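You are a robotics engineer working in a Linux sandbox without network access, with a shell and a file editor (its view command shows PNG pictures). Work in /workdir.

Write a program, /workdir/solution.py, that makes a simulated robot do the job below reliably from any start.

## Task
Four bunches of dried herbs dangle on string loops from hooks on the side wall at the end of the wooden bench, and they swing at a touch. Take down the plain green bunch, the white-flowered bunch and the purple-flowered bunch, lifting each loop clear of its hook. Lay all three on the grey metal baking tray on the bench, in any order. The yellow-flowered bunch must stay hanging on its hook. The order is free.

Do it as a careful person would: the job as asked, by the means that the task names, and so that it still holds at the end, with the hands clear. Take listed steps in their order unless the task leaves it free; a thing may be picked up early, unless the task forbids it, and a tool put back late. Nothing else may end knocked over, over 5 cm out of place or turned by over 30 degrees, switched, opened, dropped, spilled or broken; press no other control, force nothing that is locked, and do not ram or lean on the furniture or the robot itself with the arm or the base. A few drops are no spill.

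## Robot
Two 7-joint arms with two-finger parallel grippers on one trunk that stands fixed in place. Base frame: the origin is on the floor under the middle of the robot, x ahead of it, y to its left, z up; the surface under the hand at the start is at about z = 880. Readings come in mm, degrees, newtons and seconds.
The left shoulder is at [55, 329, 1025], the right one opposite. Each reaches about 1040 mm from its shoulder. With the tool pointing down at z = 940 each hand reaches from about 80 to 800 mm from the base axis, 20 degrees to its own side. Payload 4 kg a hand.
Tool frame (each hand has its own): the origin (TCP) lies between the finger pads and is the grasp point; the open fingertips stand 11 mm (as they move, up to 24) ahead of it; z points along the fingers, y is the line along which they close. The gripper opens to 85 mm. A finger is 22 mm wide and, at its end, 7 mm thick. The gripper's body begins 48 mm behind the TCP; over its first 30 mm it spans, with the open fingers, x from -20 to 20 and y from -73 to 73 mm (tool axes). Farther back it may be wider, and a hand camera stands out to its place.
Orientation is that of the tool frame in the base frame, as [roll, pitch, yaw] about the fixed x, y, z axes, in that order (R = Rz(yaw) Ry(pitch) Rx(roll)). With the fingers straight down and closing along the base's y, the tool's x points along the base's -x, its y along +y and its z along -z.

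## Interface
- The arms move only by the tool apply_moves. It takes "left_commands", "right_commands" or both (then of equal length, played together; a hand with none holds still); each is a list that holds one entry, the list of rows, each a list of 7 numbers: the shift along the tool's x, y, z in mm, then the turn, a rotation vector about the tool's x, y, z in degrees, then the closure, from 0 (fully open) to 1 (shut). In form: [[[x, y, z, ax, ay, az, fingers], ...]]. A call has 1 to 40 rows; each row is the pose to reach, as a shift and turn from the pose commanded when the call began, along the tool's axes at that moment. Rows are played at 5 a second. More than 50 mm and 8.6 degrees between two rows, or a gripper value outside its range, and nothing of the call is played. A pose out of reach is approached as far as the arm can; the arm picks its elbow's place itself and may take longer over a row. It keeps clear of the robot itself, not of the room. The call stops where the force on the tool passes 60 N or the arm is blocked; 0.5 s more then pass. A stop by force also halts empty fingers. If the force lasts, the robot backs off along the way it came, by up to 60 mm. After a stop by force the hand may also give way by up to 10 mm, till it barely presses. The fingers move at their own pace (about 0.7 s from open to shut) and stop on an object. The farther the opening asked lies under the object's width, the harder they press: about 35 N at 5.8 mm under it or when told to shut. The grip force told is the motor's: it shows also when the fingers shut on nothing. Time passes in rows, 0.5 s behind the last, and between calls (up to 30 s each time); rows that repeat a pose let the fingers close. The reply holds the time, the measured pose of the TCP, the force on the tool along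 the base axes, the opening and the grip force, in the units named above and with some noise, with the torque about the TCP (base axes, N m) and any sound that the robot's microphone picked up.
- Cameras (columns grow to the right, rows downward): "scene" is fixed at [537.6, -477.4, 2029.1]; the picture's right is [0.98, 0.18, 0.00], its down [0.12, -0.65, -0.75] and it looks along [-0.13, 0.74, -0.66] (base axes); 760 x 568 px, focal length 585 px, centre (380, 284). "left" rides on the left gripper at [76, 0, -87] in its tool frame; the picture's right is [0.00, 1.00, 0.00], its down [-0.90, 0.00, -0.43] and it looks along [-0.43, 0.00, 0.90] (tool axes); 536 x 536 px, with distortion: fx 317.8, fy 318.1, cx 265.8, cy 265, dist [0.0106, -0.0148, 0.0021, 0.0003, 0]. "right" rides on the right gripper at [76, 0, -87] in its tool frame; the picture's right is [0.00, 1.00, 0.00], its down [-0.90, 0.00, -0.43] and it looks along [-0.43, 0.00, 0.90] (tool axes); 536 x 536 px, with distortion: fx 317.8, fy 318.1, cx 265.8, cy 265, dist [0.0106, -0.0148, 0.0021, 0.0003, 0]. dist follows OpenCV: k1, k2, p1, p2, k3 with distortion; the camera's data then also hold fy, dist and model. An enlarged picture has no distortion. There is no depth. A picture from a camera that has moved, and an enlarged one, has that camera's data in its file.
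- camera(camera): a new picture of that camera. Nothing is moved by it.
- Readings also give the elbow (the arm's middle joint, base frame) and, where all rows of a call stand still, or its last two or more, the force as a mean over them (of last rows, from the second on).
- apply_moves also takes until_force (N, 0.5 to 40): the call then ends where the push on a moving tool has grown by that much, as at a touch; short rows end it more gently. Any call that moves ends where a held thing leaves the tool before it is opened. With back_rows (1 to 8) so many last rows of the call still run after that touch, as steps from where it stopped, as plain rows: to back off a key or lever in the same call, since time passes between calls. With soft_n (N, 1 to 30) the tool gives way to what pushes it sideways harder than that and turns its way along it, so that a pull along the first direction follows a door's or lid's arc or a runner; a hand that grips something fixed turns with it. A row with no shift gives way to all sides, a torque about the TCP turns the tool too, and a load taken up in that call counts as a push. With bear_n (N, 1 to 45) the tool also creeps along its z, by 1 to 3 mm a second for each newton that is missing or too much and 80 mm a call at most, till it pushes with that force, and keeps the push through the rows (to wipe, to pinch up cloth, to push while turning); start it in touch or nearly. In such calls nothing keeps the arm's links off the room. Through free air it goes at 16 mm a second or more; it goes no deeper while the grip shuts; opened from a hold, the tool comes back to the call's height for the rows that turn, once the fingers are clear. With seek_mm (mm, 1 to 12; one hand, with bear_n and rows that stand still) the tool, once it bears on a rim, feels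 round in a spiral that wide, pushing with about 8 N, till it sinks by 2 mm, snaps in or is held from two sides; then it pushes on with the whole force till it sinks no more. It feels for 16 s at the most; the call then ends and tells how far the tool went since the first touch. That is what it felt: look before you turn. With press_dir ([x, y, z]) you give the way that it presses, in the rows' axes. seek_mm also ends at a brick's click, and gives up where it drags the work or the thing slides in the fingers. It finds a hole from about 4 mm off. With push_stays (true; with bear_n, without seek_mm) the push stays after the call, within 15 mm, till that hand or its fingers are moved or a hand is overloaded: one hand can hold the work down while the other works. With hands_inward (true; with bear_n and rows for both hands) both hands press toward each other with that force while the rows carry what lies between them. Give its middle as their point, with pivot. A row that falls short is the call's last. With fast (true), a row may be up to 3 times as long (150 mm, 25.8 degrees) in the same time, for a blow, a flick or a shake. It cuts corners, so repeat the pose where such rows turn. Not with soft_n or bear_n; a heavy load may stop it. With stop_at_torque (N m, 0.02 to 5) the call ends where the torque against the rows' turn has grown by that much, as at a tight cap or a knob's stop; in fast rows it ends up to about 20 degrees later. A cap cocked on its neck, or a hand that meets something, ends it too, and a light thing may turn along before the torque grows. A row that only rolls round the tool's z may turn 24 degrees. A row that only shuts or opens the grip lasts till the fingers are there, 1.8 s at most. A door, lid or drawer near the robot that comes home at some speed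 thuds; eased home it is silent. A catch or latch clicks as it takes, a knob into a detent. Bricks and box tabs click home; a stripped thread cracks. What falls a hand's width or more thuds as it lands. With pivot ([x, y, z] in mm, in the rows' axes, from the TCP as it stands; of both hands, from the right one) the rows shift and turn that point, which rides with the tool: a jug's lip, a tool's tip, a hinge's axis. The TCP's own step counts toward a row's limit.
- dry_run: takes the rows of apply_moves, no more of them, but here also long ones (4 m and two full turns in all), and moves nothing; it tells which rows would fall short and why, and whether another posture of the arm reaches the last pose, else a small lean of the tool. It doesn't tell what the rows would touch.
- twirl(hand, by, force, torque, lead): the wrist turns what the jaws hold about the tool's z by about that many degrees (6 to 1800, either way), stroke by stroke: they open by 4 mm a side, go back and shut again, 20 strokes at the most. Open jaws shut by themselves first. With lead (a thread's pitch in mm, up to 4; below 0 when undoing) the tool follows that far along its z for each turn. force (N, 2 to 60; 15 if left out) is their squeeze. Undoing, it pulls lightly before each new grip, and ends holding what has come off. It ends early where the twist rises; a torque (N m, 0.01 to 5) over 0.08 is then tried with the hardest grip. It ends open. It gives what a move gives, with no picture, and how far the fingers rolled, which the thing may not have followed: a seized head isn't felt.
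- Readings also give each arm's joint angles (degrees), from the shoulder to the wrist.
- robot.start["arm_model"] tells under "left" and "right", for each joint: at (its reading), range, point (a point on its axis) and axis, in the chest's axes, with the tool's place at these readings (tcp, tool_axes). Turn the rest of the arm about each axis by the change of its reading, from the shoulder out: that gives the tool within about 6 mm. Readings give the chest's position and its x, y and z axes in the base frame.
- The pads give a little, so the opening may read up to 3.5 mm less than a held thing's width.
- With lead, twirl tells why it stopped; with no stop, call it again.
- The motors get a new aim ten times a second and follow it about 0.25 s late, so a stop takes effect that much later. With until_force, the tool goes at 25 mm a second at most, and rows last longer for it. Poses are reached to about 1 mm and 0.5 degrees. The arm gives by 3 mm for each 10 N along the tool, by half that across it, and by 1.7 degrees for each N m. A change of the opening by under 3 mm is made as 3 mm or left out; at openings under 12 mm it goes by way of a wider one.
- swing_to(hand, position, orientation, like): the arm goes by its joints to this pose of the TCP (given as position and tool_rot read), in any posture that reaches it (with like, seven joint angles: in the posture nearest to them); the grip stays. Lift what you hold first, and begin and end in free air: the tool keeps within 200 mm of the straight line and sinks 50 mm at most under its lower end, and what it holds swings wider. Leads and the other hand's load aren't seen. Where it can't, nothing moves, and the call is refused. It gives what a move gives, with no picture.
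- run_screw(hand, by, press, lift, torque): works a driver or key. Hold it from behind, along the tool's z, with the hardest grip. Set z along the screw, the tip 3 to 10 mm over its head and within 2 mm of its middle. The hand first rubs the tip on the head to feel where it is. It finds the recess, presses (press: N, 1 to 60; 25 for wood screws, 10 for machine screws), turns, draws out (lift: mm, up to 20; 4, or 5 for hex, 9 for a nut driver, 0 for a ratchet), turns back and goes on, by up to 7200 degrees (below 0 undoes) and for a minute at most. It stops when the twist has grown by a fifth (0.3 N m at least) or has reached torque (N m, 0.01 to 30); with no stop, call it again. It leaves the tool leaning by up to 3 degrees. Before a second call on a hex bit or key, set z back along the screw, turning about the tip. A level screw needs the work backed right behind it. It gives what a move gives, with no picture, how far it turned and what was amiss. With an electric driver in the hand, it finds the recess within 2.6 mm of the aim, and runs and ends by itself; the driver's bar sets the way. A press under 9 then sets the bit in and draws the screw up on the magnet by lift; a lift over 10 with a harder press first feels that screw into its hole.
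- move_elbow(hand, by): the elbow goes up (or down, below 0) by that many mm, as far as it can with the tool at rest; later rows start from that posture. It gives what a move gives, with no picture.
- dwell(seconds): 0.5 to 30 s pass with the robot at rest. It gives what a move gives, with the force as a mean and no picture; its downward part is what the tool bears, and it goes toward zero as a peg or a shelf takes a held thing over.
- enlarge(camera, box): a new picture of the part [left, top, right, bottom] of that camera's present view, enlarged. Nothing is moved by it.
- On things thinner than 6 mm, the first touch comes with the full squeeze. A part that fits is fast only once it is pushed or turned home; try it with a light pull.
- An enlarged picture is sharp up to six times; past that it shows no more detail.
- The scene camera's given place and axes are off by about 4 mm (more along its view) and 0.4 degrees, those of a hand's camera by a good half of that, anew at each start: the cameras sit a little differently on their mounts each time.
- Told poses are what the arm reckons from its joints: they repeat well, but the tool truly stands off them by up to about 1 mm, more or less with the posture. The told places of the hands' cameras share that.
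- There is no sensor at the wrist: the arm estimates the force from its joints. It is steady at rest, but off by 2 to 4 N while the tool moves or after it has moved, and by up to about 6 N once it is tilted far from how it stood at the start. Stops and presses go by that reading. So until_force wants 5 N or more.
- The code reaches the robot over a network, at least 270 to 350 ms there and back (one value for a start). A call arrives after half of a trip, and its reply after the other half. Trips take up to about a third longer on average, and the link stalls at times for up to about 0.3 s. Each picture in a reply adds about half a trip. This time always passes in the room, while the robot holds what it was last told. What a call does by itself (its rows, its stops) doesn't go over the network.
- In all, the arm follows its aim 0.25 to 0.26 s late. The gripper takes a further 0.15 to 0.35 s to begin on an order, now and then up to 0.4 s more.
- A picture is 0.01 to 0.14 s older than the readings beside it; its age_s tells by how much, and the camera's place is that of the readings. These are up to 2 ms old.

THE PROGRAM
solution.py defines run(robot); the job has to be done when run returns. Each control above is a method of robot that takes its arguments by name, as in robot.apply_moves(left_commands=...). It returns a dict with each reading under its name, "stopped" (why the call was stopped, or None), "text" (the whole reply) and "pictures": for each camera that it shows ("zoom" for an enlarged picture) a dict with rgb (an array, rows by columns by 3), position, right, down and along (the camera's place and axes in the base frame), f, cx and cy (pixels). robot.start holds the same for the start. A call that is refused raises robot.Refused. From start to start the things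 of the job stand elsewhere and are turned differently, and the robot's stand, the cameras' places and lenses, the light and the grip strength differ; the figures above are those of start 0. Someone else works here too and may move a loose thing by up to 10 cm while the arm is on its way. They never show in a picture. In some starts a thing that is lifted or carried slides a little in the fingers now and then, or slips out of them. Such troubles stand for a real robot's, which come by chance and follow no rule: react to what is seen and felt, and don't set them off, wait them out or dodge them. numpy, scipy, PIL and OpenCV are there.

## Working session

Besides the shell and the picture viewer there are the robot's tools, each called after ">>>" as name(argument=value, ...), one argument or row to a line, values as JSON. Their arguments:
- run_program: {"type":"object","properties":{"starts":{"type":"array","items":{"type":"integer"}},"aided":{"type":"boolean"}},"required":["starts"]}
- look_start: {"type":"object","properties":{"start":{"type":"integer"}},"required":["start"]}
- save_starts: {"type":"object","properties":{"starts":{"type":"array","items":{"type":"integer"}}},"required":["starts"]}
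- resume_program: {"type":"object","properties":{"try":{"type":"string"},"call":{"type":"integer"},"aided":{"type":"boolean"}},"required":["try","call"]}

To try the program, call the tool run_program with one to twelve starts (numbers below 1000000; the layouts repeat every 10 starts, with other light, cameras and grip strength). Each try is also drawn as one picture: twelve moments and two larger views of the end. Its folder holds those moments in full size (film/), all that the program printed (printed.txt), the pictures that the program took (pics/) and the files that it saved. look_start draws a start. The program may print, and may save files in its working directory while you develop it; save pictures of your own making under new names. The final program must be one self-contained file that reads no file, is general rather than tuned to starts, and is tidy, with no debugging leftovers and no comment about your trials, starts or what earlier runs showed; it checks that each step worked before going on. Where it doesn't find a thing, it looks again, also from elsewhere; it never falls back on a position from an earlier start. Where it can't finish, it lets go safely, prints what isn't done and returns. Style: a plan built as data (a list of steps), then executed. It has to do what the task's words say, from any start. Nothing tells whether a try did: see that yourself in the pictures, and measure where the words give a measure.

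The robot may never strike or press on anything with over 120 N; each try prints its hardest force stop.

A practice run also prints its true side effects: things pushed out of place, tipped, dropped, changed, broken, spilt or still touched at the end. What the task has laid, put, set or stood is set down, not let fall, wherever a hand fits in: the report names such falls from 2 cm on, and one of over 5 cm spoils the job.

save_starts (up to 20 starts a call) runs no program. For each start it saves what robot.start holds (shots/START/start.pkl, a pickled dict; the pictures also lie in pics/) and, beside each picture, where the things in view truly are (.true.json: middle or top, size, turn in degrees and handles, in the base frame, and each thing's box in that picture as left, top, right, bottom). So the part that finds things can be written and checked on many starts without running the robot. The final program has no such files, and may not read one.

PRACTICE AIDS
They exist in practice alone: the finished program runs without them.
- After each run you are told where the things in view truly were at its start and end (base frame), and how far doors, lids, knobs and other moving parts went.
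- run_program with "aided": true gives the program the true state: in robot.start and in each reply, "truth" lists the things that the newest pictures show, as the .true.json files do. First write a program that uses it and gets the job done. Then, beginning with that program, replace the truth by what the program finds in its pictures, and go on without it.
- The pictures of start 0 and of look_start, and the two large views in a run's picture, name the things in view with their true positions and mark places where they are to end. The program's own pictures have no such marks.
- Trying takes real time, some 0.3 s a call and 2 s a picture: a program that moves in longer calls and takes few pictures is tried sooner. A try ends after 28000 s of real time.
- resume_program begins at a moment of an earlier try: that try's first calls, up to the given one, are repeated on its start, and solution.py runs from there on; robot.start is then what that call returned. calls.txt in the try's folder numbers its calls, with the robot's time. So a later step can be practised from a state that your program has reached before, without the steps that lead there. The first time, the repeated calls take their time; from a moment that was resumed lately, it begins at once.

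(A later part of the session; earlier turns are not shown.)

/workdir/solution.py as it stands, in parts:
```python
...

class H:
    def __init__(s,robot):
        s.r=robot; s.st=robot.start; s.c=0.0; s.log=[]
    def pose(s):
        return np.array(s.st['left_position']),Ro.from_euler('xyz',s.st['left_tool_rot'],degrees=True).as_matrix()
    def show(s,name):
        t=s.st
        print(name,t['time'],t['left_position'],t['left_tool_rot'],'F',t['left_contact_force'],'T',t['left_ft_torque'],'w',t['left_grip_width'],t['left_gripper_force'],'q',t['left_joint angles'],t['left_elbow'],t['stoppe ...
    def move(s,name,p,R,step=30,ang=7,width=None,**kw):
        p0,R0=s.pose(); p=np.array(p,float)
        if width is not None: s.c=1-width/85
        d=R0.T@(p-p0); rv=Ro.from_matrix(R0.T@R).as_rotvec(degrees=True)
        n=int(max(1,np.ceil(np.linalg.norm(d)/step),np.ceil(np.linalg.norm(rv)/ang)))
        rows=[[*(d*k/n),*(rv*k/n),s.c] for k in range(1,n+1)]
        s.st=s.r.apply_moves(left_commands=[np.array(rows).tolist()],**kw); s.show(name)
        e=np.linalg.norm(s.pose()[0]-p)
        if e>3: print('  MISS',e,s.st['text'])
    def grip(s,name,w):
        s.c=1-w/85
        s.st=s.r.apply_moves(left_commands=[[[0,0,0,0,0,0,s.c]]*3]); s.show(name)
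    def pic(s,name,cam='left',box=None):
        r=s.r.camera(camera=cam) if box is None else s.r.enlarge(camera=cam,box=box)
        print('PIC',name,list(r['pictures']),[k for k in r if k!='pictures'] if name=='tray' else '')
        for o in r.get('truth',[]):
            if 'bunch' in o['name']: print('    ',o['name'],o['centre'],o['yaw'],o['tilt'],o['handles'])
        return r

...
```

>>> run_program(
  starts=[4,0],
  aided=true,
)

```text
start 4: the program crashed; ended at 8 s after 4 calls; force stops 0; side effects: none; picture: runs/002_start4/film.png
truly, at the start (base frame, mm): dried mint bunch middle [140.0, 680.0, 1295.0], turned 0.0 degrees; baking tray middle [296.0, 510.0, 889.0], turned 88.0 degrees; dried yarrow bunch middle [270.0, 680.0, 1295.0], turned 0.0 degrees; dried oregano bunch middle [400.0, 680.0, 1295.0], turned 0.0 degrees; dried tansy bunch middle [530.0, 680.0, 1295.0], turned 0.0 degrees; pitter plunger middle [350.0, -490.0, 1045.0], slid to -0.0 (shut 0.0, open 36.0); jar steriliser lid middle [568.0, -200.0, 1104.0], turned to -0.0 degrees (shut 0.0, open 92.0); cherry middle [292.0, -368.0, 894.0], turned 86.0 degrees; cherry pitter middle [357.0, -490.0, 942.0], turned -90.0 degrees; cherry middle [278.0, -352.0, 894.0], turned 176.0 degrees; cherry middle [279.0, -384.0, 894.0], turned -6.0 degrees; cherry middle [266.0, -369.0, 894.0], turned -103.0 degrees; cherry saucer middle [280.0, -370.0, 888.0], turned -90.0 degrees; jar steriliser switch middle [424.0, -172.0, 914.0], turned to -12.0 degrees (shut -12.0, open 12.0); washed jar middle [280.0, -150.0, 939.0], turned -90.0 degrees; jar steriliser middle [571.0, -200.0, 985.0], turned -90.0 degrees
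truly, at the end (base frame, mm): dried mint bunch middle [140.0, 680.0, 1295.0], turned 0.0 degrees; baking tray middle [296.0, 510.0, 889.0], turned 88.0 degrees; dried yarrow bunch middle [270.0, 680.0, 1295.0], turned 0.0 degrees; dried oregano bunch middle [400.0, 680.0, 1295.0], turned 0.0 degrees; dried tansy bunch middle [530.0, 680.0, 1295.0], turned 0.0 degrees; pitter plunger middle [350.0, -490.0, 1045.0], slid to -0.0 (shut 0.0, open 36.0); jar steriliser lid middle [568.0, -200.0, 1104.0], turned to -0.0 degrees (shut 0.0, open 92.0); cherry middle [292.0, -368.0, 894.0], turned 86.0 degrees; cherry pitter middle [357.0, -490.0, 942.0], turned -90.0 degrees; cherry middle [278.0, -352.0, 894.0], turned 176.0 degrees; cherry middle [279.0, -384.0, 894.0], turned -6.0 degrees; cherry middle [266.0, -369.0, 894.0], turned -103.0 degrees; cherry saucer middle [280.0, -370.0, 888.0], turned -90.0 degrees; jar steriliser switch middle [424.0, -172.0, 914.0], turned to -12.0 degrees (shut -12.0, open 12.0); washed jar middle [280.0, -150.0, 939.0], turned -90.0 degrees; jar steriliser middle [571.0, -200.0, 985.0], turned -90.0 degrees
truly, parts that move: pitter plunger slides from 0 (shut) to 36 (open) mm: -0 at the start, -0 to -0 on the way, -0 at the end; jar steriliser lid turns from 0 (shut) to 92 (open) degrees: -0 at the start, -0 to -0 on the way, -0 at the end; jar steriliser switch turns from -12 (shut) to 12 (open) degrees: -12 at the start, -12 to -12 on the way, -12 at the end
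home 3.4 [374.0, 335.0, 1199.8] [179.9, 0.1, 90.1] F [-0.1, 0.5, -0.7] T [-0.07, -0.03, -0.03] w 85.1 0.1 q [-117.4, -6.0, -104.3, 76.1, -6.0, 102.2, -78.4] [71.0, 280.1, 1443.1] None []
PIC tray ['left'] ['stopped', 'text', 'taken', 'truth']
     dried mint bunch [140.0, 680.0, 1295.0] 0.0 0 [[140.0, 680.0, 1367.0]]
     dried yarrow bunch [270.0, 680.0, 1295.0] 0.0 0 [[270.0, 680.0, 1367.0]]
     dried oregano bunch [400.0, 680.0, 1295.0] 0.0 0 [[400.0, 680.0, 1367.0]]
     dried tansy bunch [530.0, 680.0, 1295.0] 0.0 0 [[530.0, 680.0, 1367.0]]
survey 7.5 [381.1, 379.0, 1366.9] [-74.2, -89.7, -15.8] F [0.3, 0.2, 1.9] T [-0.33, -0.02, 0.2] w 85.1 0.0 q [-95.0, -32.8, -98.0, 85.9, 57.6, 93.9, -90.6] [68.0, 96.0, 1375.0] None []
PIC s1 ['left'] 
     dried mint bunch [140.0, 680.0, 1295.0] 0.0 0 [[140.0, 680.0, 1367.0]]
     dried yarrow bunch [270.0, 680.0, 1295.0] 0.0 0 [[270.0, 680.0, 1367.0]]
     dried oregano bunch [400.0, 680.0, 1295.0] 0.0 0 [[400.0, 680.0, 1367.0]]
     dried tansy bunch [530.0, 680.0, 1295.0] 0.0 0 [[530.0, 680.0, 1367.0]]
Traceback (most recent call last):
  File "solution.py", line 47, in run
    b=T['dried oregano bunch']['box']
      ~~~~~~~~~~~~~~~~~~~~~~~~^^^^^^^
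KeyError: 'box'

start 0: the program crashed; ended at 11 s after 5 calls; force stops 0; side effects: none; picture: runs/002_start0/film.png
truly, at the start (base frame, mm): dried mint bunch middle [190.0, 780.0, 1295.0], turned 0.0 degrees; baking tray middle [453.0, 290.0, 889.0], turned -83.0 degrees; dried yarrow bunch middle [320.0, 780.0, 1295.0], turned 0.0 degrees; dried oregano bunch middle [450.0, 780.0, 1295.0], turned 0.0 degrees; dried tansy bunch middle [580.0, 780.0, 1295.0], turned 0.0 degrees; pitter plunger middle [400.0, -390.0, 1045.0], slid to -0.0 (shut 0.0, open 36.0); cherry pitter middle [407.0, -390.0, 942.0], turned -90.0 degrees; cherry middle [329.0, -284.0, 894.0], turned -6.0 degrees; cherry middle [342.0, -268.0, 894.0], turned 86.0 degrees; cherry middle [316.0, -269.0, 894.0], turned -103.0 degrees; cherry middle [328.0, -252.0, 894.0], turned 176.0 degrees; cherry saucer middle [330.0, -270.0, 888.0], turned -90.0 degrees; jar steriliser lid middle [618.0, -100.0, 1104.0], turned to -0.0 degrees (shut 0.0, open 92.0); washed jar middle [330.0, -50.0, 939.0], turned -90.0 degrees; jar steriliser switch middle [474.0, -72.0, 914.0], turned to -12.0 degrees (shut -12.0, open 12.0); jar steriliser middle [621.0, -100.0, 985.0], turned -90.0 degrees
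truly, at the end (base frame, mm): dried mint bunch middle [190.0, 780.0, 1295.0], turned 0.0 degrees; baking tray middle [453.0, 290.0, 889.0], turned -83.0 degrees; dried yarrow bunch middle [320.0, 780.0, 1295.0], turned 0.0 degrees; dried oregano bunch middle [450.0, 780.0, 1295.0], turned 0.0 degrees; dried tansy bunch middle [580.0, 780.0, 1295.0], turned 0.0 degrees; pitter plunger middle [400.0, -390.0, 1045.0], slid to -0.0 (shut 0.0, open 36.0); cherry pitter middle [407.0, -390.0, 942.0], turned -90.0 degrees; cherry middle [329.0, -284.0, 894.0], turned -6.0 degrees; cherry middle [342.0, -268.0, 894.0], turned 86.0 degrees; cherry middle [316.0, -269.0, 894.0], turned -103.0 degrees; cherry middle [328.0, -252.0, 894.0], turned 176.0 degrees; cherry saucer middle [330.0, -270.0, 888.0], turned -90.0 degrees; jar steriliser lid middle [618.0, -100.0, 1104.0], turned to -0.0 degrees (shut 0.0, open 92.0); washed jar middle [330.0, -50.0, 939.0], turned -90.0 degrees; jar steriliser switch middle [474.0, -72.0, 914.0], turned to -12.0 degrees (shut -12.0, open 12.0); jar steriliser middle [621.0, -100.0, 985.0], turned -90.0 degrees
truly, parts that move: pitter plunger slides from 0 (shut) to 36 (open) mm: -0 at the start, -0 to -0 on the way, -0 at the end; jar steriliser lid turns from 0 (shut) to 92 (open) degrees: -0 at the start, -0 to -0 on the way, -0 at the end; jar steriliser switch turns from -12 (shut) to 12 (open) degrees: -12 at the start, -12 to -12 on the way, -12 at the end; capper ram slides from 0 (shut) to 35 (open) mm: 0 at the start, 0 to 0 on the way, 0 at the end
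back 1.3 [163.3, 565.8, 1129.3] [179.8, 0.0, -180.0] F [-0.9, 0.2, -1.0] T [0.08, -0.07, 0.03] w 85.0 0.0 q [-102.0, -8.5, -28.8, 97.7, -4.0, 89.5, -106.6] [68.0, 265.0, 1440.1] None []
home 4.9 [374.6, 334.4, 1200.8] [-179.8, 0.0, 89.7] F [-0.2, 0.0, 0.4] T [0.07, -0.06, 0.09] w 85.0 0.1 q [-64.5, 7.2, -72.7, 75.5, 7.0, 102.5, -96.3] [70.8, 376.9, 1442.9] None []
PIC tray ['left'] ['stopped', 'text', 'taken', 'truth']
     dried mint bunch [190.0, 780.0, 1295.0] 0.0 0 [[190.0, 780.0, 1367.0]]
     dried yarrow bunch [320.0, 780.0, 1295.0] 0.0 0 [[320.0, 780.0, 1367.0]]
     dried oregano bunch [450.0, 780.0, 1295.0] 0.0 0 [[450.0, 780.0, 1367.0]]
     dried tansy bunch [580.0, 780.0, 1295.0] 0.0 0 [[580.0, 780.0, 1367.0]]
survey 9.9 [378.9, 380.9, 1367.5] [141.2, -89.7, 129.1] F [0.0, 1.9, -1.8] T [0.05, -0.19, -0.02] w 85.0 0.0 q [77.2, 18.2, 52.9, 88.6, 71.0, 113.1, -100.7] [98.1, 198.9, 1423.0] None []
PIC s1 ['left'] 
     dried mint bunch [190.0, 780.0, 1295.0] 0.0 0 [[190.0, 780.0, 1367.0]]
     dried yarrow bunch [320.0, 780.0, 1295.0] 0.0 0 [[320.0, 780.0, 1367.0]]
     dried oregano bunch [450.0, 780.0, 1295.0] 0.0 0 [[450.0, 780.0, 1367.0]]
     dried tansy bunch [580.0, 780.0, 1295.0] 0.0 0 [[580.0, 780.0, 1367.0]]
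Traceback (most recent call last):
  File "solution.py", line 47, in run
    b=T['dried oregano bunch']['box']
      ~~~~~~~~~~~~~~~~~~~~~~~~^^^^^^^
KeyError: 'box'
```

```bash
cd /workdir && python3 - <<'EOF'
s=open('solution.py').read()
s=s.replace("""    b=T['dried oregano bunch']['box']
    box=[b[0]-50,b[1]-30,b[0]+70,b[1]+60]
""","""    P=robot.start['pictures']['scene']; d=np.array(T['dried oregano bunch']['handles'][0])+[0,0,50]-P['position']
    u=P['f']*(d@P['right'])/(d@P['along'])+P['cx']; v=P['f']*(d@P['down'])/(d@P['along'])+P['cy']
    box=[int(u-60),int(v-45),int(u+60),int(v+45)]
""")
s=s.replace("class H:","_f=open('log.txt','w')\ndef print(*a):\n    _f.write(' '.join(map(str,a))+'\\n'); _f.flush()\nclass H:")
s=s.replace("if 'bunch' in o['name']","if 'oregano' in o['name']")
open('solution.py','w').write(s)
EOF
ls runs/002_start4 runs/002_start4/pics
```

```text
runs/002_start4:
calls.txt
film
film.png
pics
printed.txt
solution.py

runs/002_start4/pics:
000_left.json
000_left.png
000_right.json
000_right.png
000_scene.json
000_scene.png
002_left.json
002_left.png
005_left.json
005_left.png
```

>>> run_program(
  starts=[4],
  aided=true,
)

```text
start 4: the program ran to its end; ended at 53 s after 39 calls; force stops 1, the hardest at 64 N; side effects: yarrow bunch is still touched; picture: runs/003_start4/film.png
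truly, at the start (base frame, mm): dried mint bunch middle [140.0, 680.0, 1295.0], turned 0.0 degrees; baking tray middle [296.0, 510.0, 889.0], turned 88.0 degrees; dried yarrow bunch middle [270.0, 680.0, 1295.0], turned 0.0 degrees; dried oregano bunch middle [400.0, 680.0, 1295.0], turned 0.0 degrees; dried tansy bunch middle [530.0, 680.0, 1295.0], turned 0.0 degrees; pitter plunger middle [350.0, -490.0, 1045.0], slid to -0.0 (shut 0.0, open 36.0); jar steriliser lid middle [568.0, -200.0, 1104.0], turned to -0.0 degrees (shut 0.0, open 92.0); cherry middle [292.0, -368.0, 894.0], turned 86.0 degrees; cherry pitter middle [357.0, -490.0, 942.0], turned -90.0 degrees; cherry middle [278.0, -352.0, 894.0], turned 176.0 degrees; cherry middle [279.0, -384.0, 894.0], turned -6.0 degrees; cherry middle [266.0, -369.0, 894.0], turned -103.0 degrees; cherry saucer middle [280.0, -370.0, 888.0], turned -90.0 degrees; jar steriliser switch middle [424.0, -172.0, 914.0], turned to -12.0 degrees (shut -12.0, open 12.0); washed jar middle [280.0, -150.0, 939.0], turned -90.0 degrees; jar steriliser middle [571.0, -200.0, 985.0], turned -90.0 degrees
truly, at the end (base frame, mm): dried mint bunch middle [140.0, 680.0, 1295.0], turned 0.0 degrees; baking tray middle [296.0, 504.0, 889.0], turned 88.0 degrees; dried yarrow bunch middle [271.0, 704.0, 1344.0], turned 7.0 degrees; dried oregano bunch middle [304.0, 503.0, 909.0], turned -3.0 degrees; dried tansy bunch middle [530.0, 680.0, 1295.0], turned 0.0 degrees; pitter plunger middle [350.0, -490.0, 1045.0], slid to -0.0 (shut 0.0, open 36.0); jar steriliser lid middle [568.0, -200.0, 1104.0], turned to -0.0 degrees (shut 0.0, open 92.0); cherry middle [292.0, -368.0, 894.0], turned 86.0 degrees; cherry pitter middle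 [357.0, -490.0, 942.0], turned -90.0 degrees; cherry middle [278.0, -352.0, 894.0], turned 176.0 degrees; cherry middle [279.0, -384.0, 894.0], turned -6.0 degrees; cherry middle [266.0, -369.0, 894.0], turned -103.0 degrees; cherry saucer middle [280.0, -370.0, 888.0], turned -90.0 degrees; jar steriliser switch middle [424.0, -172.0, 914.0], turned to -12.0 degrees (shut -12.0, open 12.0); washed jar middle [280.0, -150.0, 939.0], turned -90.0 degrees; seamer ram middle [590.0, 586.0, 1060.0], slid to 0.0 (shut 0.0, open 40.0)
truly, parts that move: pitter plunger slides from 0 (shut) to 36 (open) mm: -0 at the start, -0 to -0 on the way, -0 at the end; jar steriliser lid turns from 0 (shut) to 92 (open) degrees: -0 at the start, -0 to -0 on the way, -0 at the end; jar steriliser switch turns from -12 (shut) to 12 (open) degrees: -12 at the start, -12 to -12 on the way, -12 at the end; seamer lever turns from 0 (shut) to 85 (open) degrees: -0 at the start, -0 to -0 on the way, -0 at the end; seamer ram slides from 0 (shut) to 40 (open) mm: 0 at the start, 0 to 0 on the way, 0 at the end
```

```bash
cd /workdir && ls runs/003_start4 runs/003_start4/pics | grep -v json | tr '\n' ' '; cat runs/003_start4/log.txt | grep -v ^PIC | cut -c1-260
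```

```text
runs/003_start4: calls.txt film film.png log.txt pics printed.txt solution.py  runs/003_start4/pics: 000_left.png 000_right.png 000_scene.png 002_left.png 005_left.png 006_zoom.png 008_left.png 011_left.png 013_left.png 017_left.png 018_zoom.png 021_left.png 022_zoom.png 024_left.png 025_zoom.png 030_left.png 032_left.png 035_left.png 037_left.png 039_left.png 042_left.png 044_left.png 047_left.png 048_scene.png home 3.3 [374.2, 334.9, 1200.2] [179.8, -0.1, 89.8] F [-0.1, 0.3, -0.7] T [-0.07, -0.02, -0.04] w 85.1 0.1 q [-116.5, -6.2, -103.3, 76.0, -6.1, 102.3, -78.0] [71.0, 278.1, 1442.1] None []
     dried oregano bunch [400.0, 680.0, 1295.0] 0.0 0 [[400.0, 680.0, 1367.0]]
survey 7.3 [380.1, 379.9, 1366.5] [-122.2, -89.6, 32.2] F [-0.3, 0.1, 1.0] T [-0.22, -0.02, 0.15] w 85.1 0.0 q [-94.7, -33.0, -97.2, 85.9, 57.0, 93.6, -90.1] [67.0, 95.0, 1374.0] None []
     dried oregano bunch [400.0, 680.0, 1295.0] 0.0 0 [[400.0, 680.0, 1367.0]]
     dried oregano bunch [400.0, 680.0, 1295.0] 0.0 0 [[400.0, 680.0, 1367.0]]
survey2 10.3 [260.4, 400.2, 1366.8] [-162.4, -90.0, 72.2] F [-0.3, -1.9, 0.8] T [-0.15, -0.04, 0.1] w 85.1 0.0 q [-61.7, -29.0, -75.5, 101.9, 61.3, 99.8, -93.6] [-47.9, 150.1, 1390.0] None []
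     dried oregano bunch [400.0, 680.0, 1295.0] 0.0 0 [[400.0, 680.0, 1367.0]]
pre 13.3 [399.5, 570.9, 1367.9] [-14.3, -90.0, -75.4] F [2.0, -1.2, 0.1] T [0.05, -0.01, 0.46] w 85.1 0.0 q [-109.9, -21.5, -95.4, 96.3, 70.7, 73.4, -98.2] [103.3, 174.9, 1414.0] None []
     dried oregano bunch [400.0, 680.0, 1295.0] 0.0 0 [[400.0, 680.0, 1367.0]]
in 16.1 [398.9, 674.3, 1367.0] [-28.9, -90.0, -60.9] F [0.0, -0.2, 1.7] T [-0.29, -0.05, 0.27] w 85.1 0.2 q [-126.0, -19.1, -97.0, 97.4, 76.4, 59.0, -100.8] [134.1, 207.1, 1420.2] None []
     dried oregano bunch [400.0, 680.0, 1295.0] 0.0 0 [[400.0, 680.0, 1367.0]]
grip 19.1 [399.0, 674.0, 1367.2] [153.3, -90.0, 116.8] F [0.1, -0.4, 1.9] T [-0.33, -0.11, 0.26] w 25.6 0.1 q [-125.9, -19.0, -97.0, 97.4, 76.5, 59.0, -100.9] [133.9, 207.0, 1421.0] None []
grip 21.5 [398.8, 674.0, 1367.1] [-58.6, -90.0, -31.3] F [-0.1, -0.5, 2.0] T [-0.35, -0.11, 0.25] w 23.6 35.0 q [-125.8, -19.0, -96.9, 97.5, 76.5, 59.0, -100.9] [132.9, 207.0, 1421.1] None []
     dried oregano bunch [397.0, 681.0, 1296.0] 1.0 1 [[399.0, 681.0, 1367.0]]
     dried oregano bunch [397.0, 681.0, 1296.0] 1.0 1 [[399.0, 681.0, 1367.0]]
lift 24.5 [399.5, 674.0, 1391.2] [-49.7, -90.0, -40.1] F [0.6, -1.1, -0.3] T [-0.09, -0.13, 0.19] w 23.6 35.2 q [-125.2, -17.9, -96.3, 93.6, 75.2, 60.2, -96.2] [128.0, 212.1, 1423.1] None []
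     dried oregano bunch [398.0, 681.0, 1320.0] 1.0 1 [[399.0, 681.0, 1391.0]]
     dried oregano bunch [398.0, 681.0, 1320.0] 1.0 1 [[399.0, 681.0, 1391.0]]
out 29.1 [400.3, 609.8, 1394.9] [156.8, -90.0, 112.8] F [0.4, -0.7, 1.3] T [-0.2, -0.05, 0.3] w 23.6 35.0 q [-112.9, -18.1, -94.2, 93.5, 73.5, 69.8, -94.9] [101.9, 199.1, 1422.9] None []
     dried oregano bunch [399.0, 617.0, 1324.0] 0.0 1 [[400.0, 617.0, 1395.0]]
     dried oregano bunch [399.0, 617.0, 1324.0] 0.0 1 [[400.0, 617.0, 1395.0]]
over 31.9 [349.3, 530.2, 1369.1] [19.7, -90.0, -109.4] F [-0.9, -0.9, 0.8] T [-0.13, 0.0, 0.09] w 23.6 34.9 q [-87.3, -18.5, -84.2, 101.7, 72.5, 83.8, -99.4] [41.9, 191.1, 1422.0] None []
above 35.8 [299.8, 580.6, 1119.4] [179.9, 5.7, 87.9] F [-0.3, -0.2, -0.1] T [-0.04, 0.04, 0.05] w 21.6 21.9 q [-71.8, 9.2, -26.7, 84.2, 0.2, 91.6, -42.6] [74.1, 392.9, 1441.0] None []
     dried oregano bunch [295.0, 502.0, 1109.0] -3.0 85 [[299.0, 573.0, 1115.0]]
low 38.4 [299.2, 579.2, 959.0] [180.0, 6.1, 87.9] F [-0.5, 0.2, 1.3] T [-0.09, -0.06, 0.06] w 21.6 21.5 q [-70.7, 16.3, -26.4, 106.9, 3.4, 62.9, -44.6] [92.1, 441.0, 1429.0] None []
     dried oregano bunch [294.0, 500.0, 948.0] -3.0 85 [[298.0, 571.0, 955.0]]
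lay 41.0 [297.8, 580.6, 934.0] [-180.0, 6.3, 87.9] F [-0.1, 2.7, 1.0] T [-0.23, -0.03, 0.07] w 21.6 21.7 q [-70.0, 18.6, -25.5, 109.3, 4.3, 58.6, -45.0] [99.0, 456.0, 1424.9] None []
     dried oregano bunch [293.0, 501.0, 929.0] -3.0 90 [[297.0, 573.0, 929.0]]
lay 43.1 [298.7, 579.6, 923.7] [-180.0, 6.0, 88.0] F [0.4, 2.6, -0.1] T [-0.15, 0.18, -0.08] w 21.6 21.6 q [-69.4, 19.2, -25.2, 110.6, 4.8, 56.4, -45.7] [101.9, 459.1, 1423.0] None []
     dried oregano bunch [294.0, 500.0, 922.0] -3.0 92 [[298.0, 572.0, 919.0]]
lay 44.9 [298.5, 579.7, 917.0] [180.0, 5.7, 88.4] F [0.2, -0.4, 1.3] T [0.0, 0.03, 0.06] w 21.6 21.4 q [-70.8, 20.0, -27.2, 111.4, 6.2, 54.9, -47.4] [101.1, 465.0, 1421.0] None []
     dried oregano bunch [295.0, 501.0, 918.0] -3.0 95 [[298.0, 572.0, 912.0]]
lay 46.7 [298.1, 580.0, 910.8] [-179.7, 6.0, 87.9] F [0.2, -0.2, 0.8] T [-0.13, 0.07, 0.04] w 21.6 21.3 q [-70.4, 20.9, -26.9, 111.6, 6.7, 54.4, -47.4] [104.0, 471.1, 1419.0] None []
     dried oregano bunch [294.0, 501.0, 914.0] -3.0 97 [[297.0, 572.0, 906.0]]
open 49.0 [298.1, 580.0, 911.1] [-180.0, 6.3, 87.8] F [0.0, -0.3, 0.3] T [-0.08, 0.06, 0.04] w 50.0 0.0 q [-70.8, 21.0, -27.0, 111.5, 6.3, 54.4, -46.8] [103.0, 472.0, 1419.0] None []
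     dried oregano bunch [304.0, 503.0, 909.0] -3.0 98 [[303.0, 574.0, 900.0]]
up 51.8 [296.3, 571.8, 1052.3] [178.9, 8.9, 87.8] F [-1.0, -1.6, 0.0] T [0.1, -0.19, 0.04] w 50.0 0.0 q [-72.9, 10.9, -25.9, 95.2, -1.9, 81.0, -40.3] [77.1, 405.0, 1439.1] stopped in row 7 (left hand): the force on the tool passed its limit at 64 N (the readin
  MISS 136.95993861625848 time: 51.8
left_position: [296.3, 571.8, 1052.3]
left_tool_rot: [178.9, 8.9, 87.8]
left_contact_force: [-1.0, -1.6, 0.0]
left_ft_torque: [0.1, -0.19, 0.04]
left_grip_width: 50.0
left_gripper_force: 0.0
left_joint angles: [-72.9, 10.9, -25.9, 95.2, -1.9, 81.0, -40.3]
left_elbow: [77.1, 405.0, 1439.1]
right_position: [373.9, -335.3, 1129.2]
right_tool_rot: [-180.0, 0.1, -180.0]
right_contact_force: [0.5, -1.1, -1.1]
right_ft_torque: [0.2, 0.17, 0.05]
right_grip_width: 85.1
right_gripper_force: 0.0
right_joint angles: [-109.7, -22.1, -76.3, 89.9, -21.5, 95.2, -147.5]
right_elbow: [106.0, -171.9, 1412.0]
left joints allow a turn about the tool's z of: [280.0, -140.0]
chest position: [-0.1, -0.1, 1024.7]
chest axes: [[1.0, 0.0, 0.0001], [0.0, 1.0, 0.0001], [-0.0001, -0.0001, 1.0]]
stops so far: 1, the hardest at 64 N
stopped in row 7 (left hand): the force on the tool passed its limit at 64 N (the readings are from after the stop); the commanded pose is now the measured one
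     dried oregano bunch [304.0, 503.0, 909.0] -3.0 98 [[303.0, 574.0, 900.0]]
     dried oregano bunch [304.0, 503.0, 909.0] -3.0 98 [[303.0, 574.0, 900.0]]
```

View /workdir/runs/003_start4/film.png

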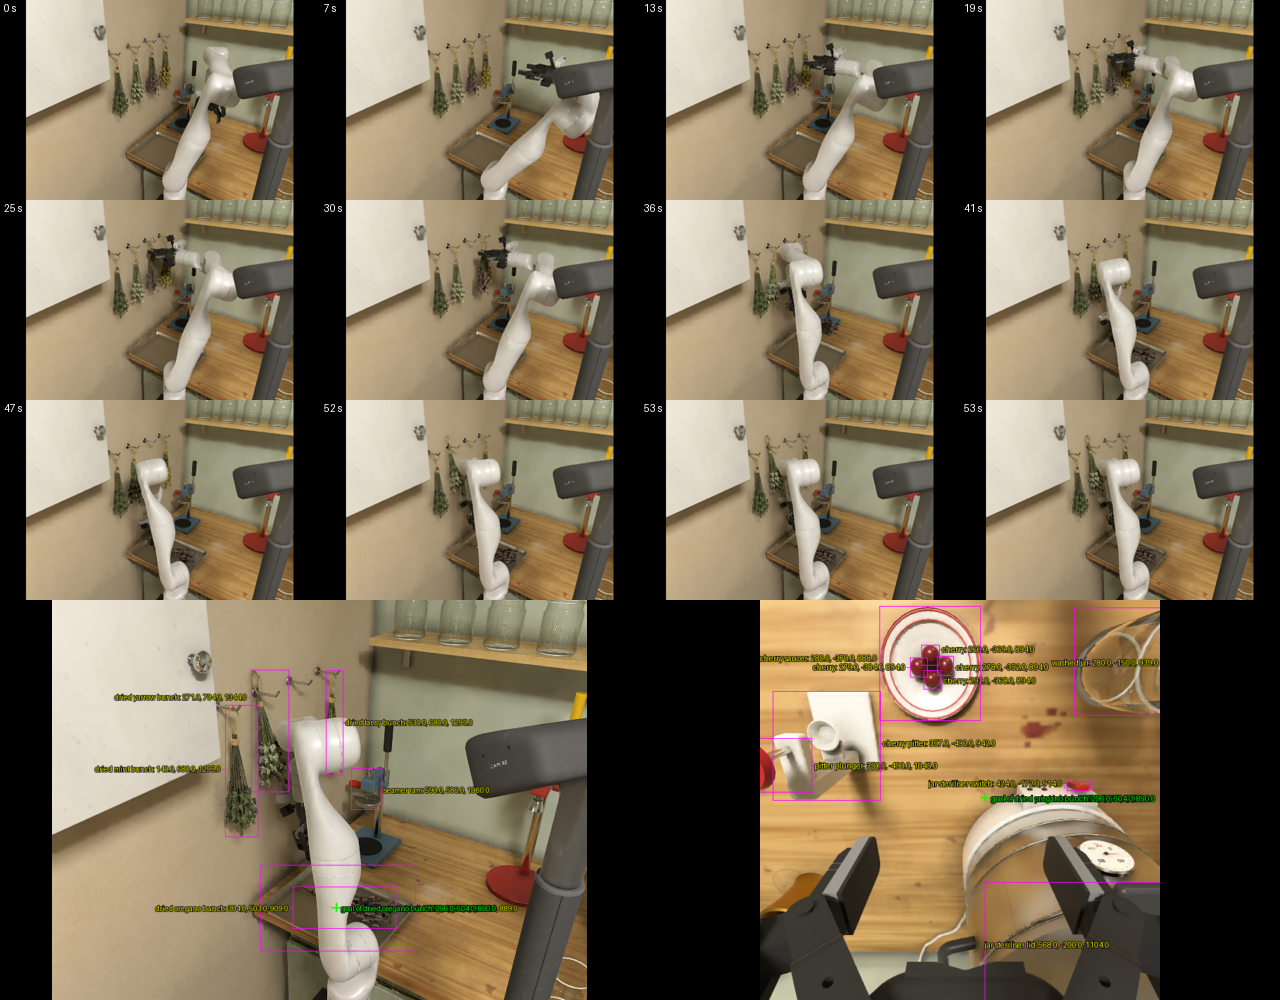

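```bash
cd /workdir && cat > dev/mont.py <<'EOF'
import sys,numpy as np,cv2
from PIL import Image
def mont(ims,out,cols=3,size=None):
    ims=[np.array(Image.open(i).convert('RGB')) if isinstance(i,str) else i for i in ims]
    if size: ims=[cv2.resize(i,(int(i.shape[1]*size/max(i.shape[:2])),int(i.shape[0]*size/max(i.shape[:2]))),interpolation=cv2.INTER_AREA) for i in ims]
    h=max(i.shape[0] for i in ims);w=max(i.shape[1] for i in ims);r=-(-len(ims)//cols)
    M=np.zeros((r*h,cols*w,3),np.uint8)
    for k,i in enumerate(ims): M[k//cols*h:k//cols*h+i.shape[0],k%cols*w:k%cols*w+i.shape[1]]=i if i.ndim==3 else i[...,None]
    Image.fromarray(M).save(out)
if __name__=='__main__':
    mont(sys.argv[4:],sys.argv[1],int(sys.argv[2]),int(sys.argv[3]) or None)
EOF
cd runs/003_start4/pics && python3 /workdir/dev/mont.py /workdir/dev/a.png 3 0 002_left.png 005_left.png 008_left.png 011_left.png 017_left.png 024_left.png && python3 /workdir/dev/mont.py /workdir/dev/b.png 3 500 006_zoom.png 018_zoom.png 022_zoom.png 030_left.png 042_left.png 047_left.png
```

```text
(no output)
```

View /workdir/dev/a.png

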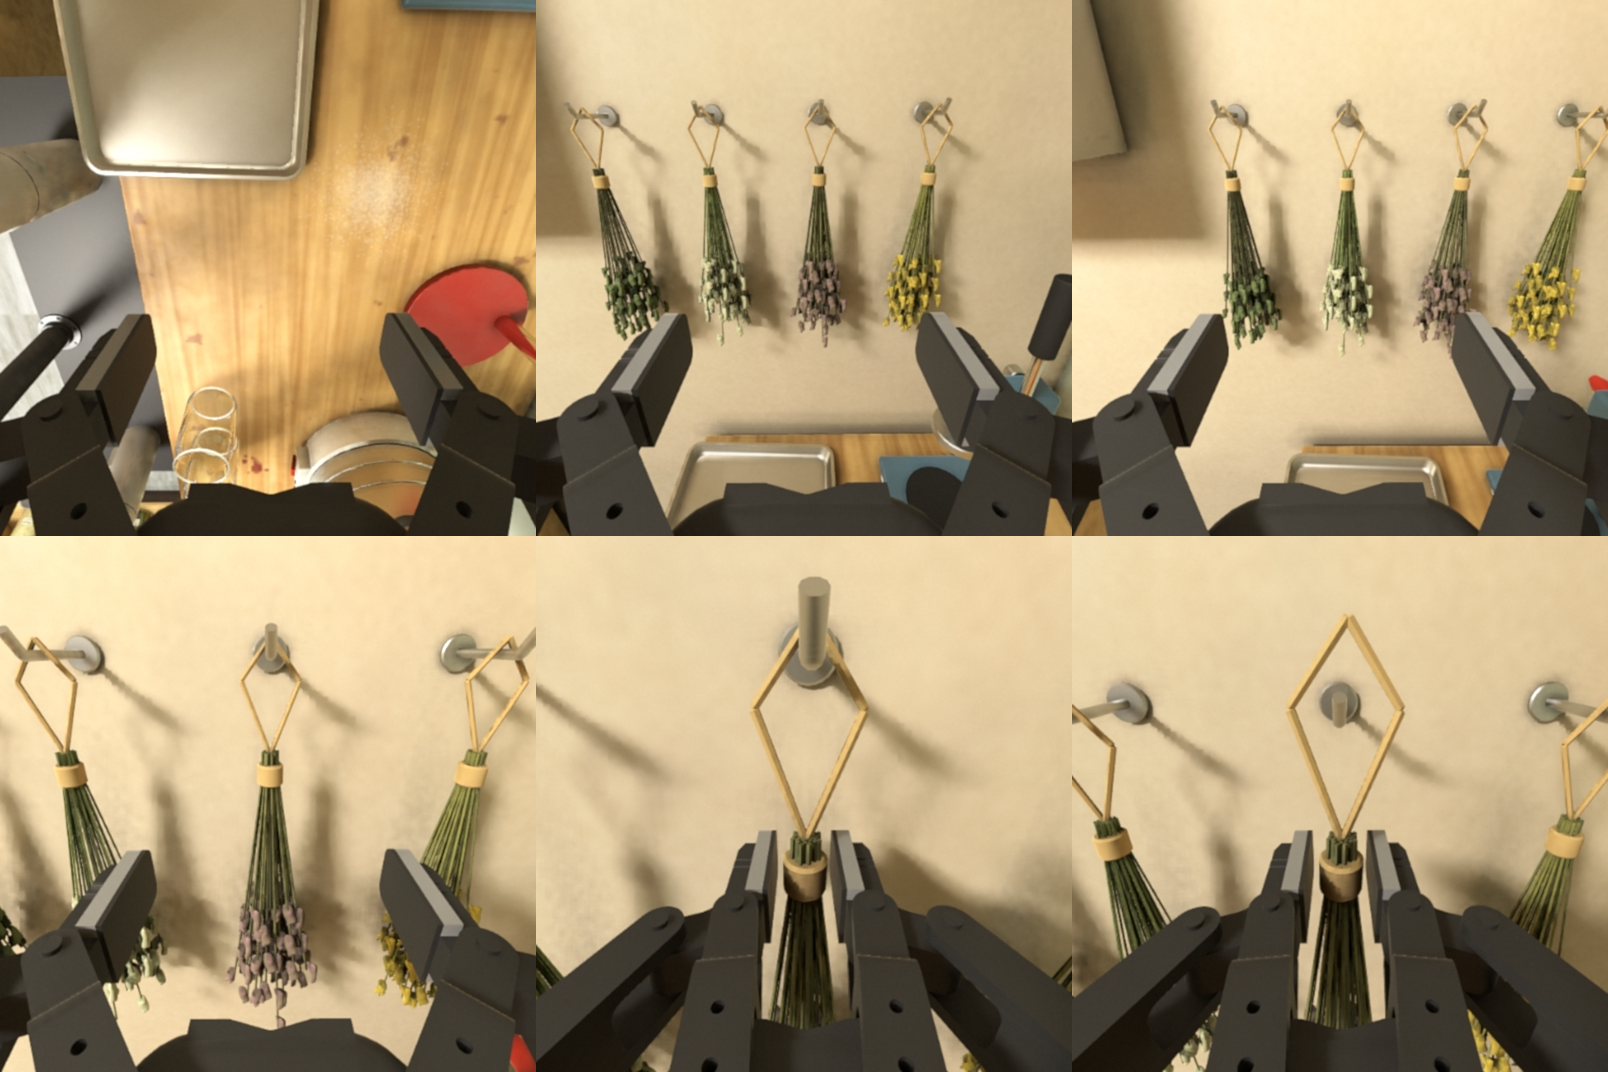

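View /workdir/dev/b.png

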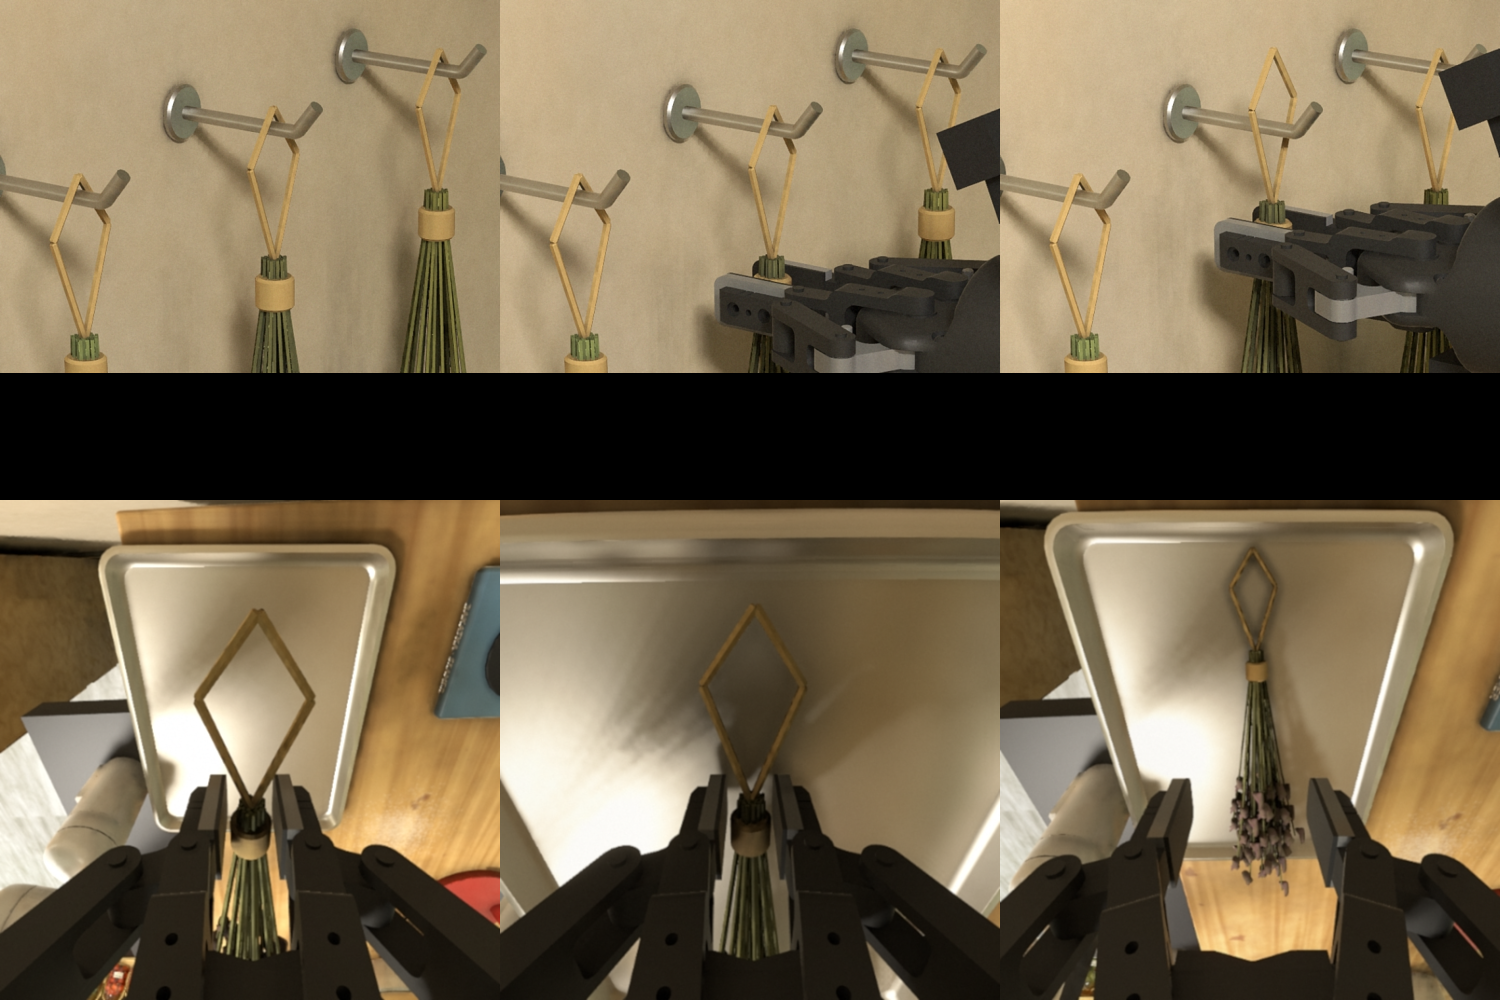

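```bash
cd /workdir && cat > solution.py <<'EOF'
import numpy as np, pickle, itertools
from scipy.spatial.transform import Rotation as Ro, Slerp
_f=open('log.txt','w')
def log(*a):
    _f.write(' '.join(map(str,a))+'\n'); _f.flush()
def frame(z,x):
    z=np.array(z,float);z/=np.linalg.norm(z);x=np.array(x,float);x-=z*(x@z);x/=np.linalg.norm(x)
    return np.c_[x,np.cross(z,x),z]
def down(az,lean=0):
    a=np.radians(az); return frame([0,0,-1],[np.cos(a),np.sin(a),0])@Ro.from_euler('y',lean,degrees=True).as_matrix()
LEVEL=frame([0,1,0],[0,0,1])
HAND=np.array([[0,30,0,22],[0,-30,0,22],[0,48,-60,28],[0,-48,-60,28],[0,0,-100,45],[0,0,-150,47],[0,0,-200,47],[0,0,-255,50],[0,0,-309,62],[78,0,-95,34],[58,25,-162,30],[58,-25,-162,30]],float)
def clearance(poses,hanging,wall):
    best=1e3
    for (p0,R0),(p1,R1) in zip(poses,poses[1:]):
        t=np.linspace(0,1,9)[:,None,None]
        P=(1-t)*(p0+HAND[:,:3]@R0.T)+t*(p1+HAND[:,:3]@R1.T)
        best=min(best,(wall-P[...,1]-HAND[:,3]).min())
        for b in hanging:
            d=b[2]-P[...,2]
            rad=np.linalg.norm(P[...,:2]-b[:2],axis=-1)-np.clip(11+0.14*d,20,42)
            best=min(best,(np.hypot(np.maximum(rad,0),np.maximum(d-226,0))-HAND[:,3]).min())
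    return best
class H:
    def __init__(s,robot):
        s.r=robot; s.st=robot.start; s.c=0.0; s.rec=[]; s.T={}
        s.upd(robot.start)
    def upd(s,r):
        for o in r.get('truth',[]): s.T[o['name'].replace('dried ','').replace(' bunch','').replace('baking ','')]=o
    def pose(s):
        return np.array(s.st['left_position']),Ro.from_euler('xyz',s.st['left_tool_rot'],degrees=True).as_matrix()
    def show(s,name):
        t=s.st
        log(name,t['time'],t['left_position'],'F',t['left_contact_force'],'w',t['left_grip_width'],t['left_gripper_force'],'q',np.round(t['left_joint angles']).astype(int).tolist(),np.round(t['left_elbow']).astype(int).tolist(),t['stopped'] or '')
        extra=[l for l in t['text'].split('\n') if not l.startswith(('left','right','chest','time'))]
        if extra: log('   TEXT',extra)
    def move(s,name,*poses,step=35,ang=7,**kw):
        p0,R0=s.pose(); rows=[]; pa,Ra=p0,R0
        for p,R in poses:
            p=np.array(p,float); rv=Ro.from_matrix(Ra.T@R).as_rotvec()
            n=int(max(1,np.ceil(np.linalg.norm(p-pa)/step),np.ceil(np.degrees(np.linalg.norm(rv))/ang)))
            for k in range(1,n+1):
                rows.append([*(R0.T@(pa+(p-pa)*k/n-p0)),*Ro.from_matrix(R0.T@Ra@Ro.from_rotvec(rv*k/n).as_matrix()).as_rotvec(degrees=True),s.c])
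            pa,Ra=p,R
        s.st=s.r.apply_moves(left_commands=[np.array(rows).tolist()],**kw); s.show(name)
        e=np.linalg.norm(s.pose()[0]-p)
        if e>3: log('  MISS',e)
        return not s.st['stopped']
    def swing(s,name,p,R,like):
        try:
            s.st=s.r.swing_to(hand='left',position=list(map(float,p)),orientation=Ro.from_matrix(R).as_euler('xyz',degrees=True).tolist(),like=like); s.show(name)
        except s.r.Refused as e:
            log('REFUSED',e); s.move(name,(p,R))
    def grip(s,name,w):
        s.c=1-w/85
        s.st=s.r.apply_moves(left_commands=[[[0,0,0,0,0,0,s.c]]*2]); s.show(name)
    def pic(s,name,cam='left',who=None):
        r=s.r.camera(camera=cam); s.upd(r)
        s.rec.append(dict(name=name,who=who,pic=r['pictures'][cam],truth=dict(s.T),pose=s.pose(),width=s.st['left_grip_width']))
        if who:
            o=s.T[who]; p,R=s.pose(); hd=R.T@(np.array(o['handles'][0])-p); ax=R.T@(np.array(o['handles'][0])-np.array(o['centre']))
            log('     ',name,who,o['centre'],'tilt',o['tilt'],'inhand',hd.round(1),'droop',np.degrees(np.arctan2(-ax[2],ax[0])).round(),'side',np.degrees(np.arctan2(ax[1],ax[0])).round(),'tray',s.T['tray']['centre'],s.T['tray']['yaw'])

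def lay_path(tray,slot,lean,grip,rowy):
    c=np.array(tray['centre'][:2]); az=(tray['yaw']+45)%180-45
    u=np.array([np.cos(np.radians(az)),np.sin(np.radians(az))]); v=np.array([-u[1],u[0]])
    head=c-u*146+v*slot*84; a=az-slot*7
    d=np.array([np.cos(np.radians(a)),np.sin(np.radians(a))])
    xy=head+d*(226-grip); R=down(a,lean)
    top=np.r_[xy[0],min(xy[1],rowy-190),1150]
    return [(top,R),(np.r_[xy,1000],R),(np.r_[xy,913],R)]

def run(robot):
    h=H(robot)
    try: go(h)
    finally: pickle.dump(h.rec,open('rec.pkl','wb'))
def go(h):
    T=h.T
    p0,R0=h.pose()
    way=[(np.array([p0[0],540,p0[2]]),R0)] if p0[1]>540 else []
    h.move('home',*way,([370,360,1220],down(90,10)))
    LIKE=[-90,-28,-92,90,60,94,-92]
    h.swing('survey',[430,380,1340],LEVEL,LIKE); h.pic('s1'); h.pic('scene0','scene')
    h.move('survey2',([300,380,1340],LEVEL)); h.pic('s2')
    B={k:np.array(T[k]['handles'][0]) for k in ('mint','yarrow','oregano','tansy')}
    rowy=B['mint'][1]; rowx=np.mean([b[0] for b in B.values()])
    VIEW=(np.array([rowx-15,rowy-290,1290]),down(90,20))
    h.move('view',VIEW); h.pic('tray')
    todo=['yarrow','oregano','mint']; free=[0,-1,1]
    grips=list(np.random.default_rng(int(abs(h.r.start['pictures']['scene']['position'][0])*10)).permutation([0,8,18]))
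    while todo:
        best=None
        for order in itertools.permutations(todo):
            for slots in itertools.permutations(free):
                cl=[];le=[]
                for i,sl in enumerate(slots):
                    hang=[B[k] for k in order[i+1:]]+[B['tansy']]
                    c,l=max(((min(35,clearance(lay_path(T['tray'],sl,l,0,rowy),hang,rowy+50))-0.5*(l+4),l) for l in (-4,2,8)))
                    cl.append(c);le.append(l)
                if best is None or min(cl)>best[0]+2: best=(min(cl),order,slots,le)
        log('PLAN',best)
        k,slot,lean=best[1][0],best[2][0],best[3][0]; todo.remove(k); free.remove(slot)
        gr=grips.pop(); g=B[k]+[0,-6,-gr]; log('GRIP AT',gr)
        h.swing('front',[330,rowy-260,1350],LEVEL,[-80,-25,-85,98,62,94,-93])
        h.move('pre',(g+[0,-170,0],LEVEL),(g+[0,-100,0],LEVEL)); h.pic('pre',who=k)
        h.move('in',(g,LEVEL),step=15)
        h.grip('grip',14); h.pic('grip',who=k)
        ok=h.move('lift',(g+[0,0,28],LEVEL),step=6); h.pic('lift',who=k)
        if ok: ok=h.move('out',(g+[0,-50,30],LEVEL),step=5,until_force=8); h.pic('out',who=k)
        if ok:
            path=lay_path(T['tray'],slot,lean,gr,rowy)
            ok=h.move('carry',(g+[0,-125,30],LEVEL),([rowx-25,rowy-170,1370],down(90,75)),([rowx-25,rowy-210,1200],down(90,5)),path[0]); h.pic('above',who=k)
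        if ok:
            path=lay_path(T['tray'],slot,lean,gr,rowy)
            ok=h.move('near',path[0],path[1],step=25); h.pic('near',who=k)
        if ok:
            path=lay_path(T['tray'],slot,lean,gr,rowy)
            h.move('lay',path[1],path[2],step=5,until_force=8); h.pic('lay',who=k)
            h.grip('open',48); h.pic('open',who=k)
            h.move('up',path[1],path[0],VIEW)
        else:
            h.pic('lost_scene','scene')
            p,R=h.pose(); h.move('away',([p[0],min(p[1],rowy-130),max(p[2],1100)],R),VIEW)
        h.grip('open',85)
        h.pic('tray',who=k); h.pic('scene','scene')
EOF
```

```text
(no output)
```

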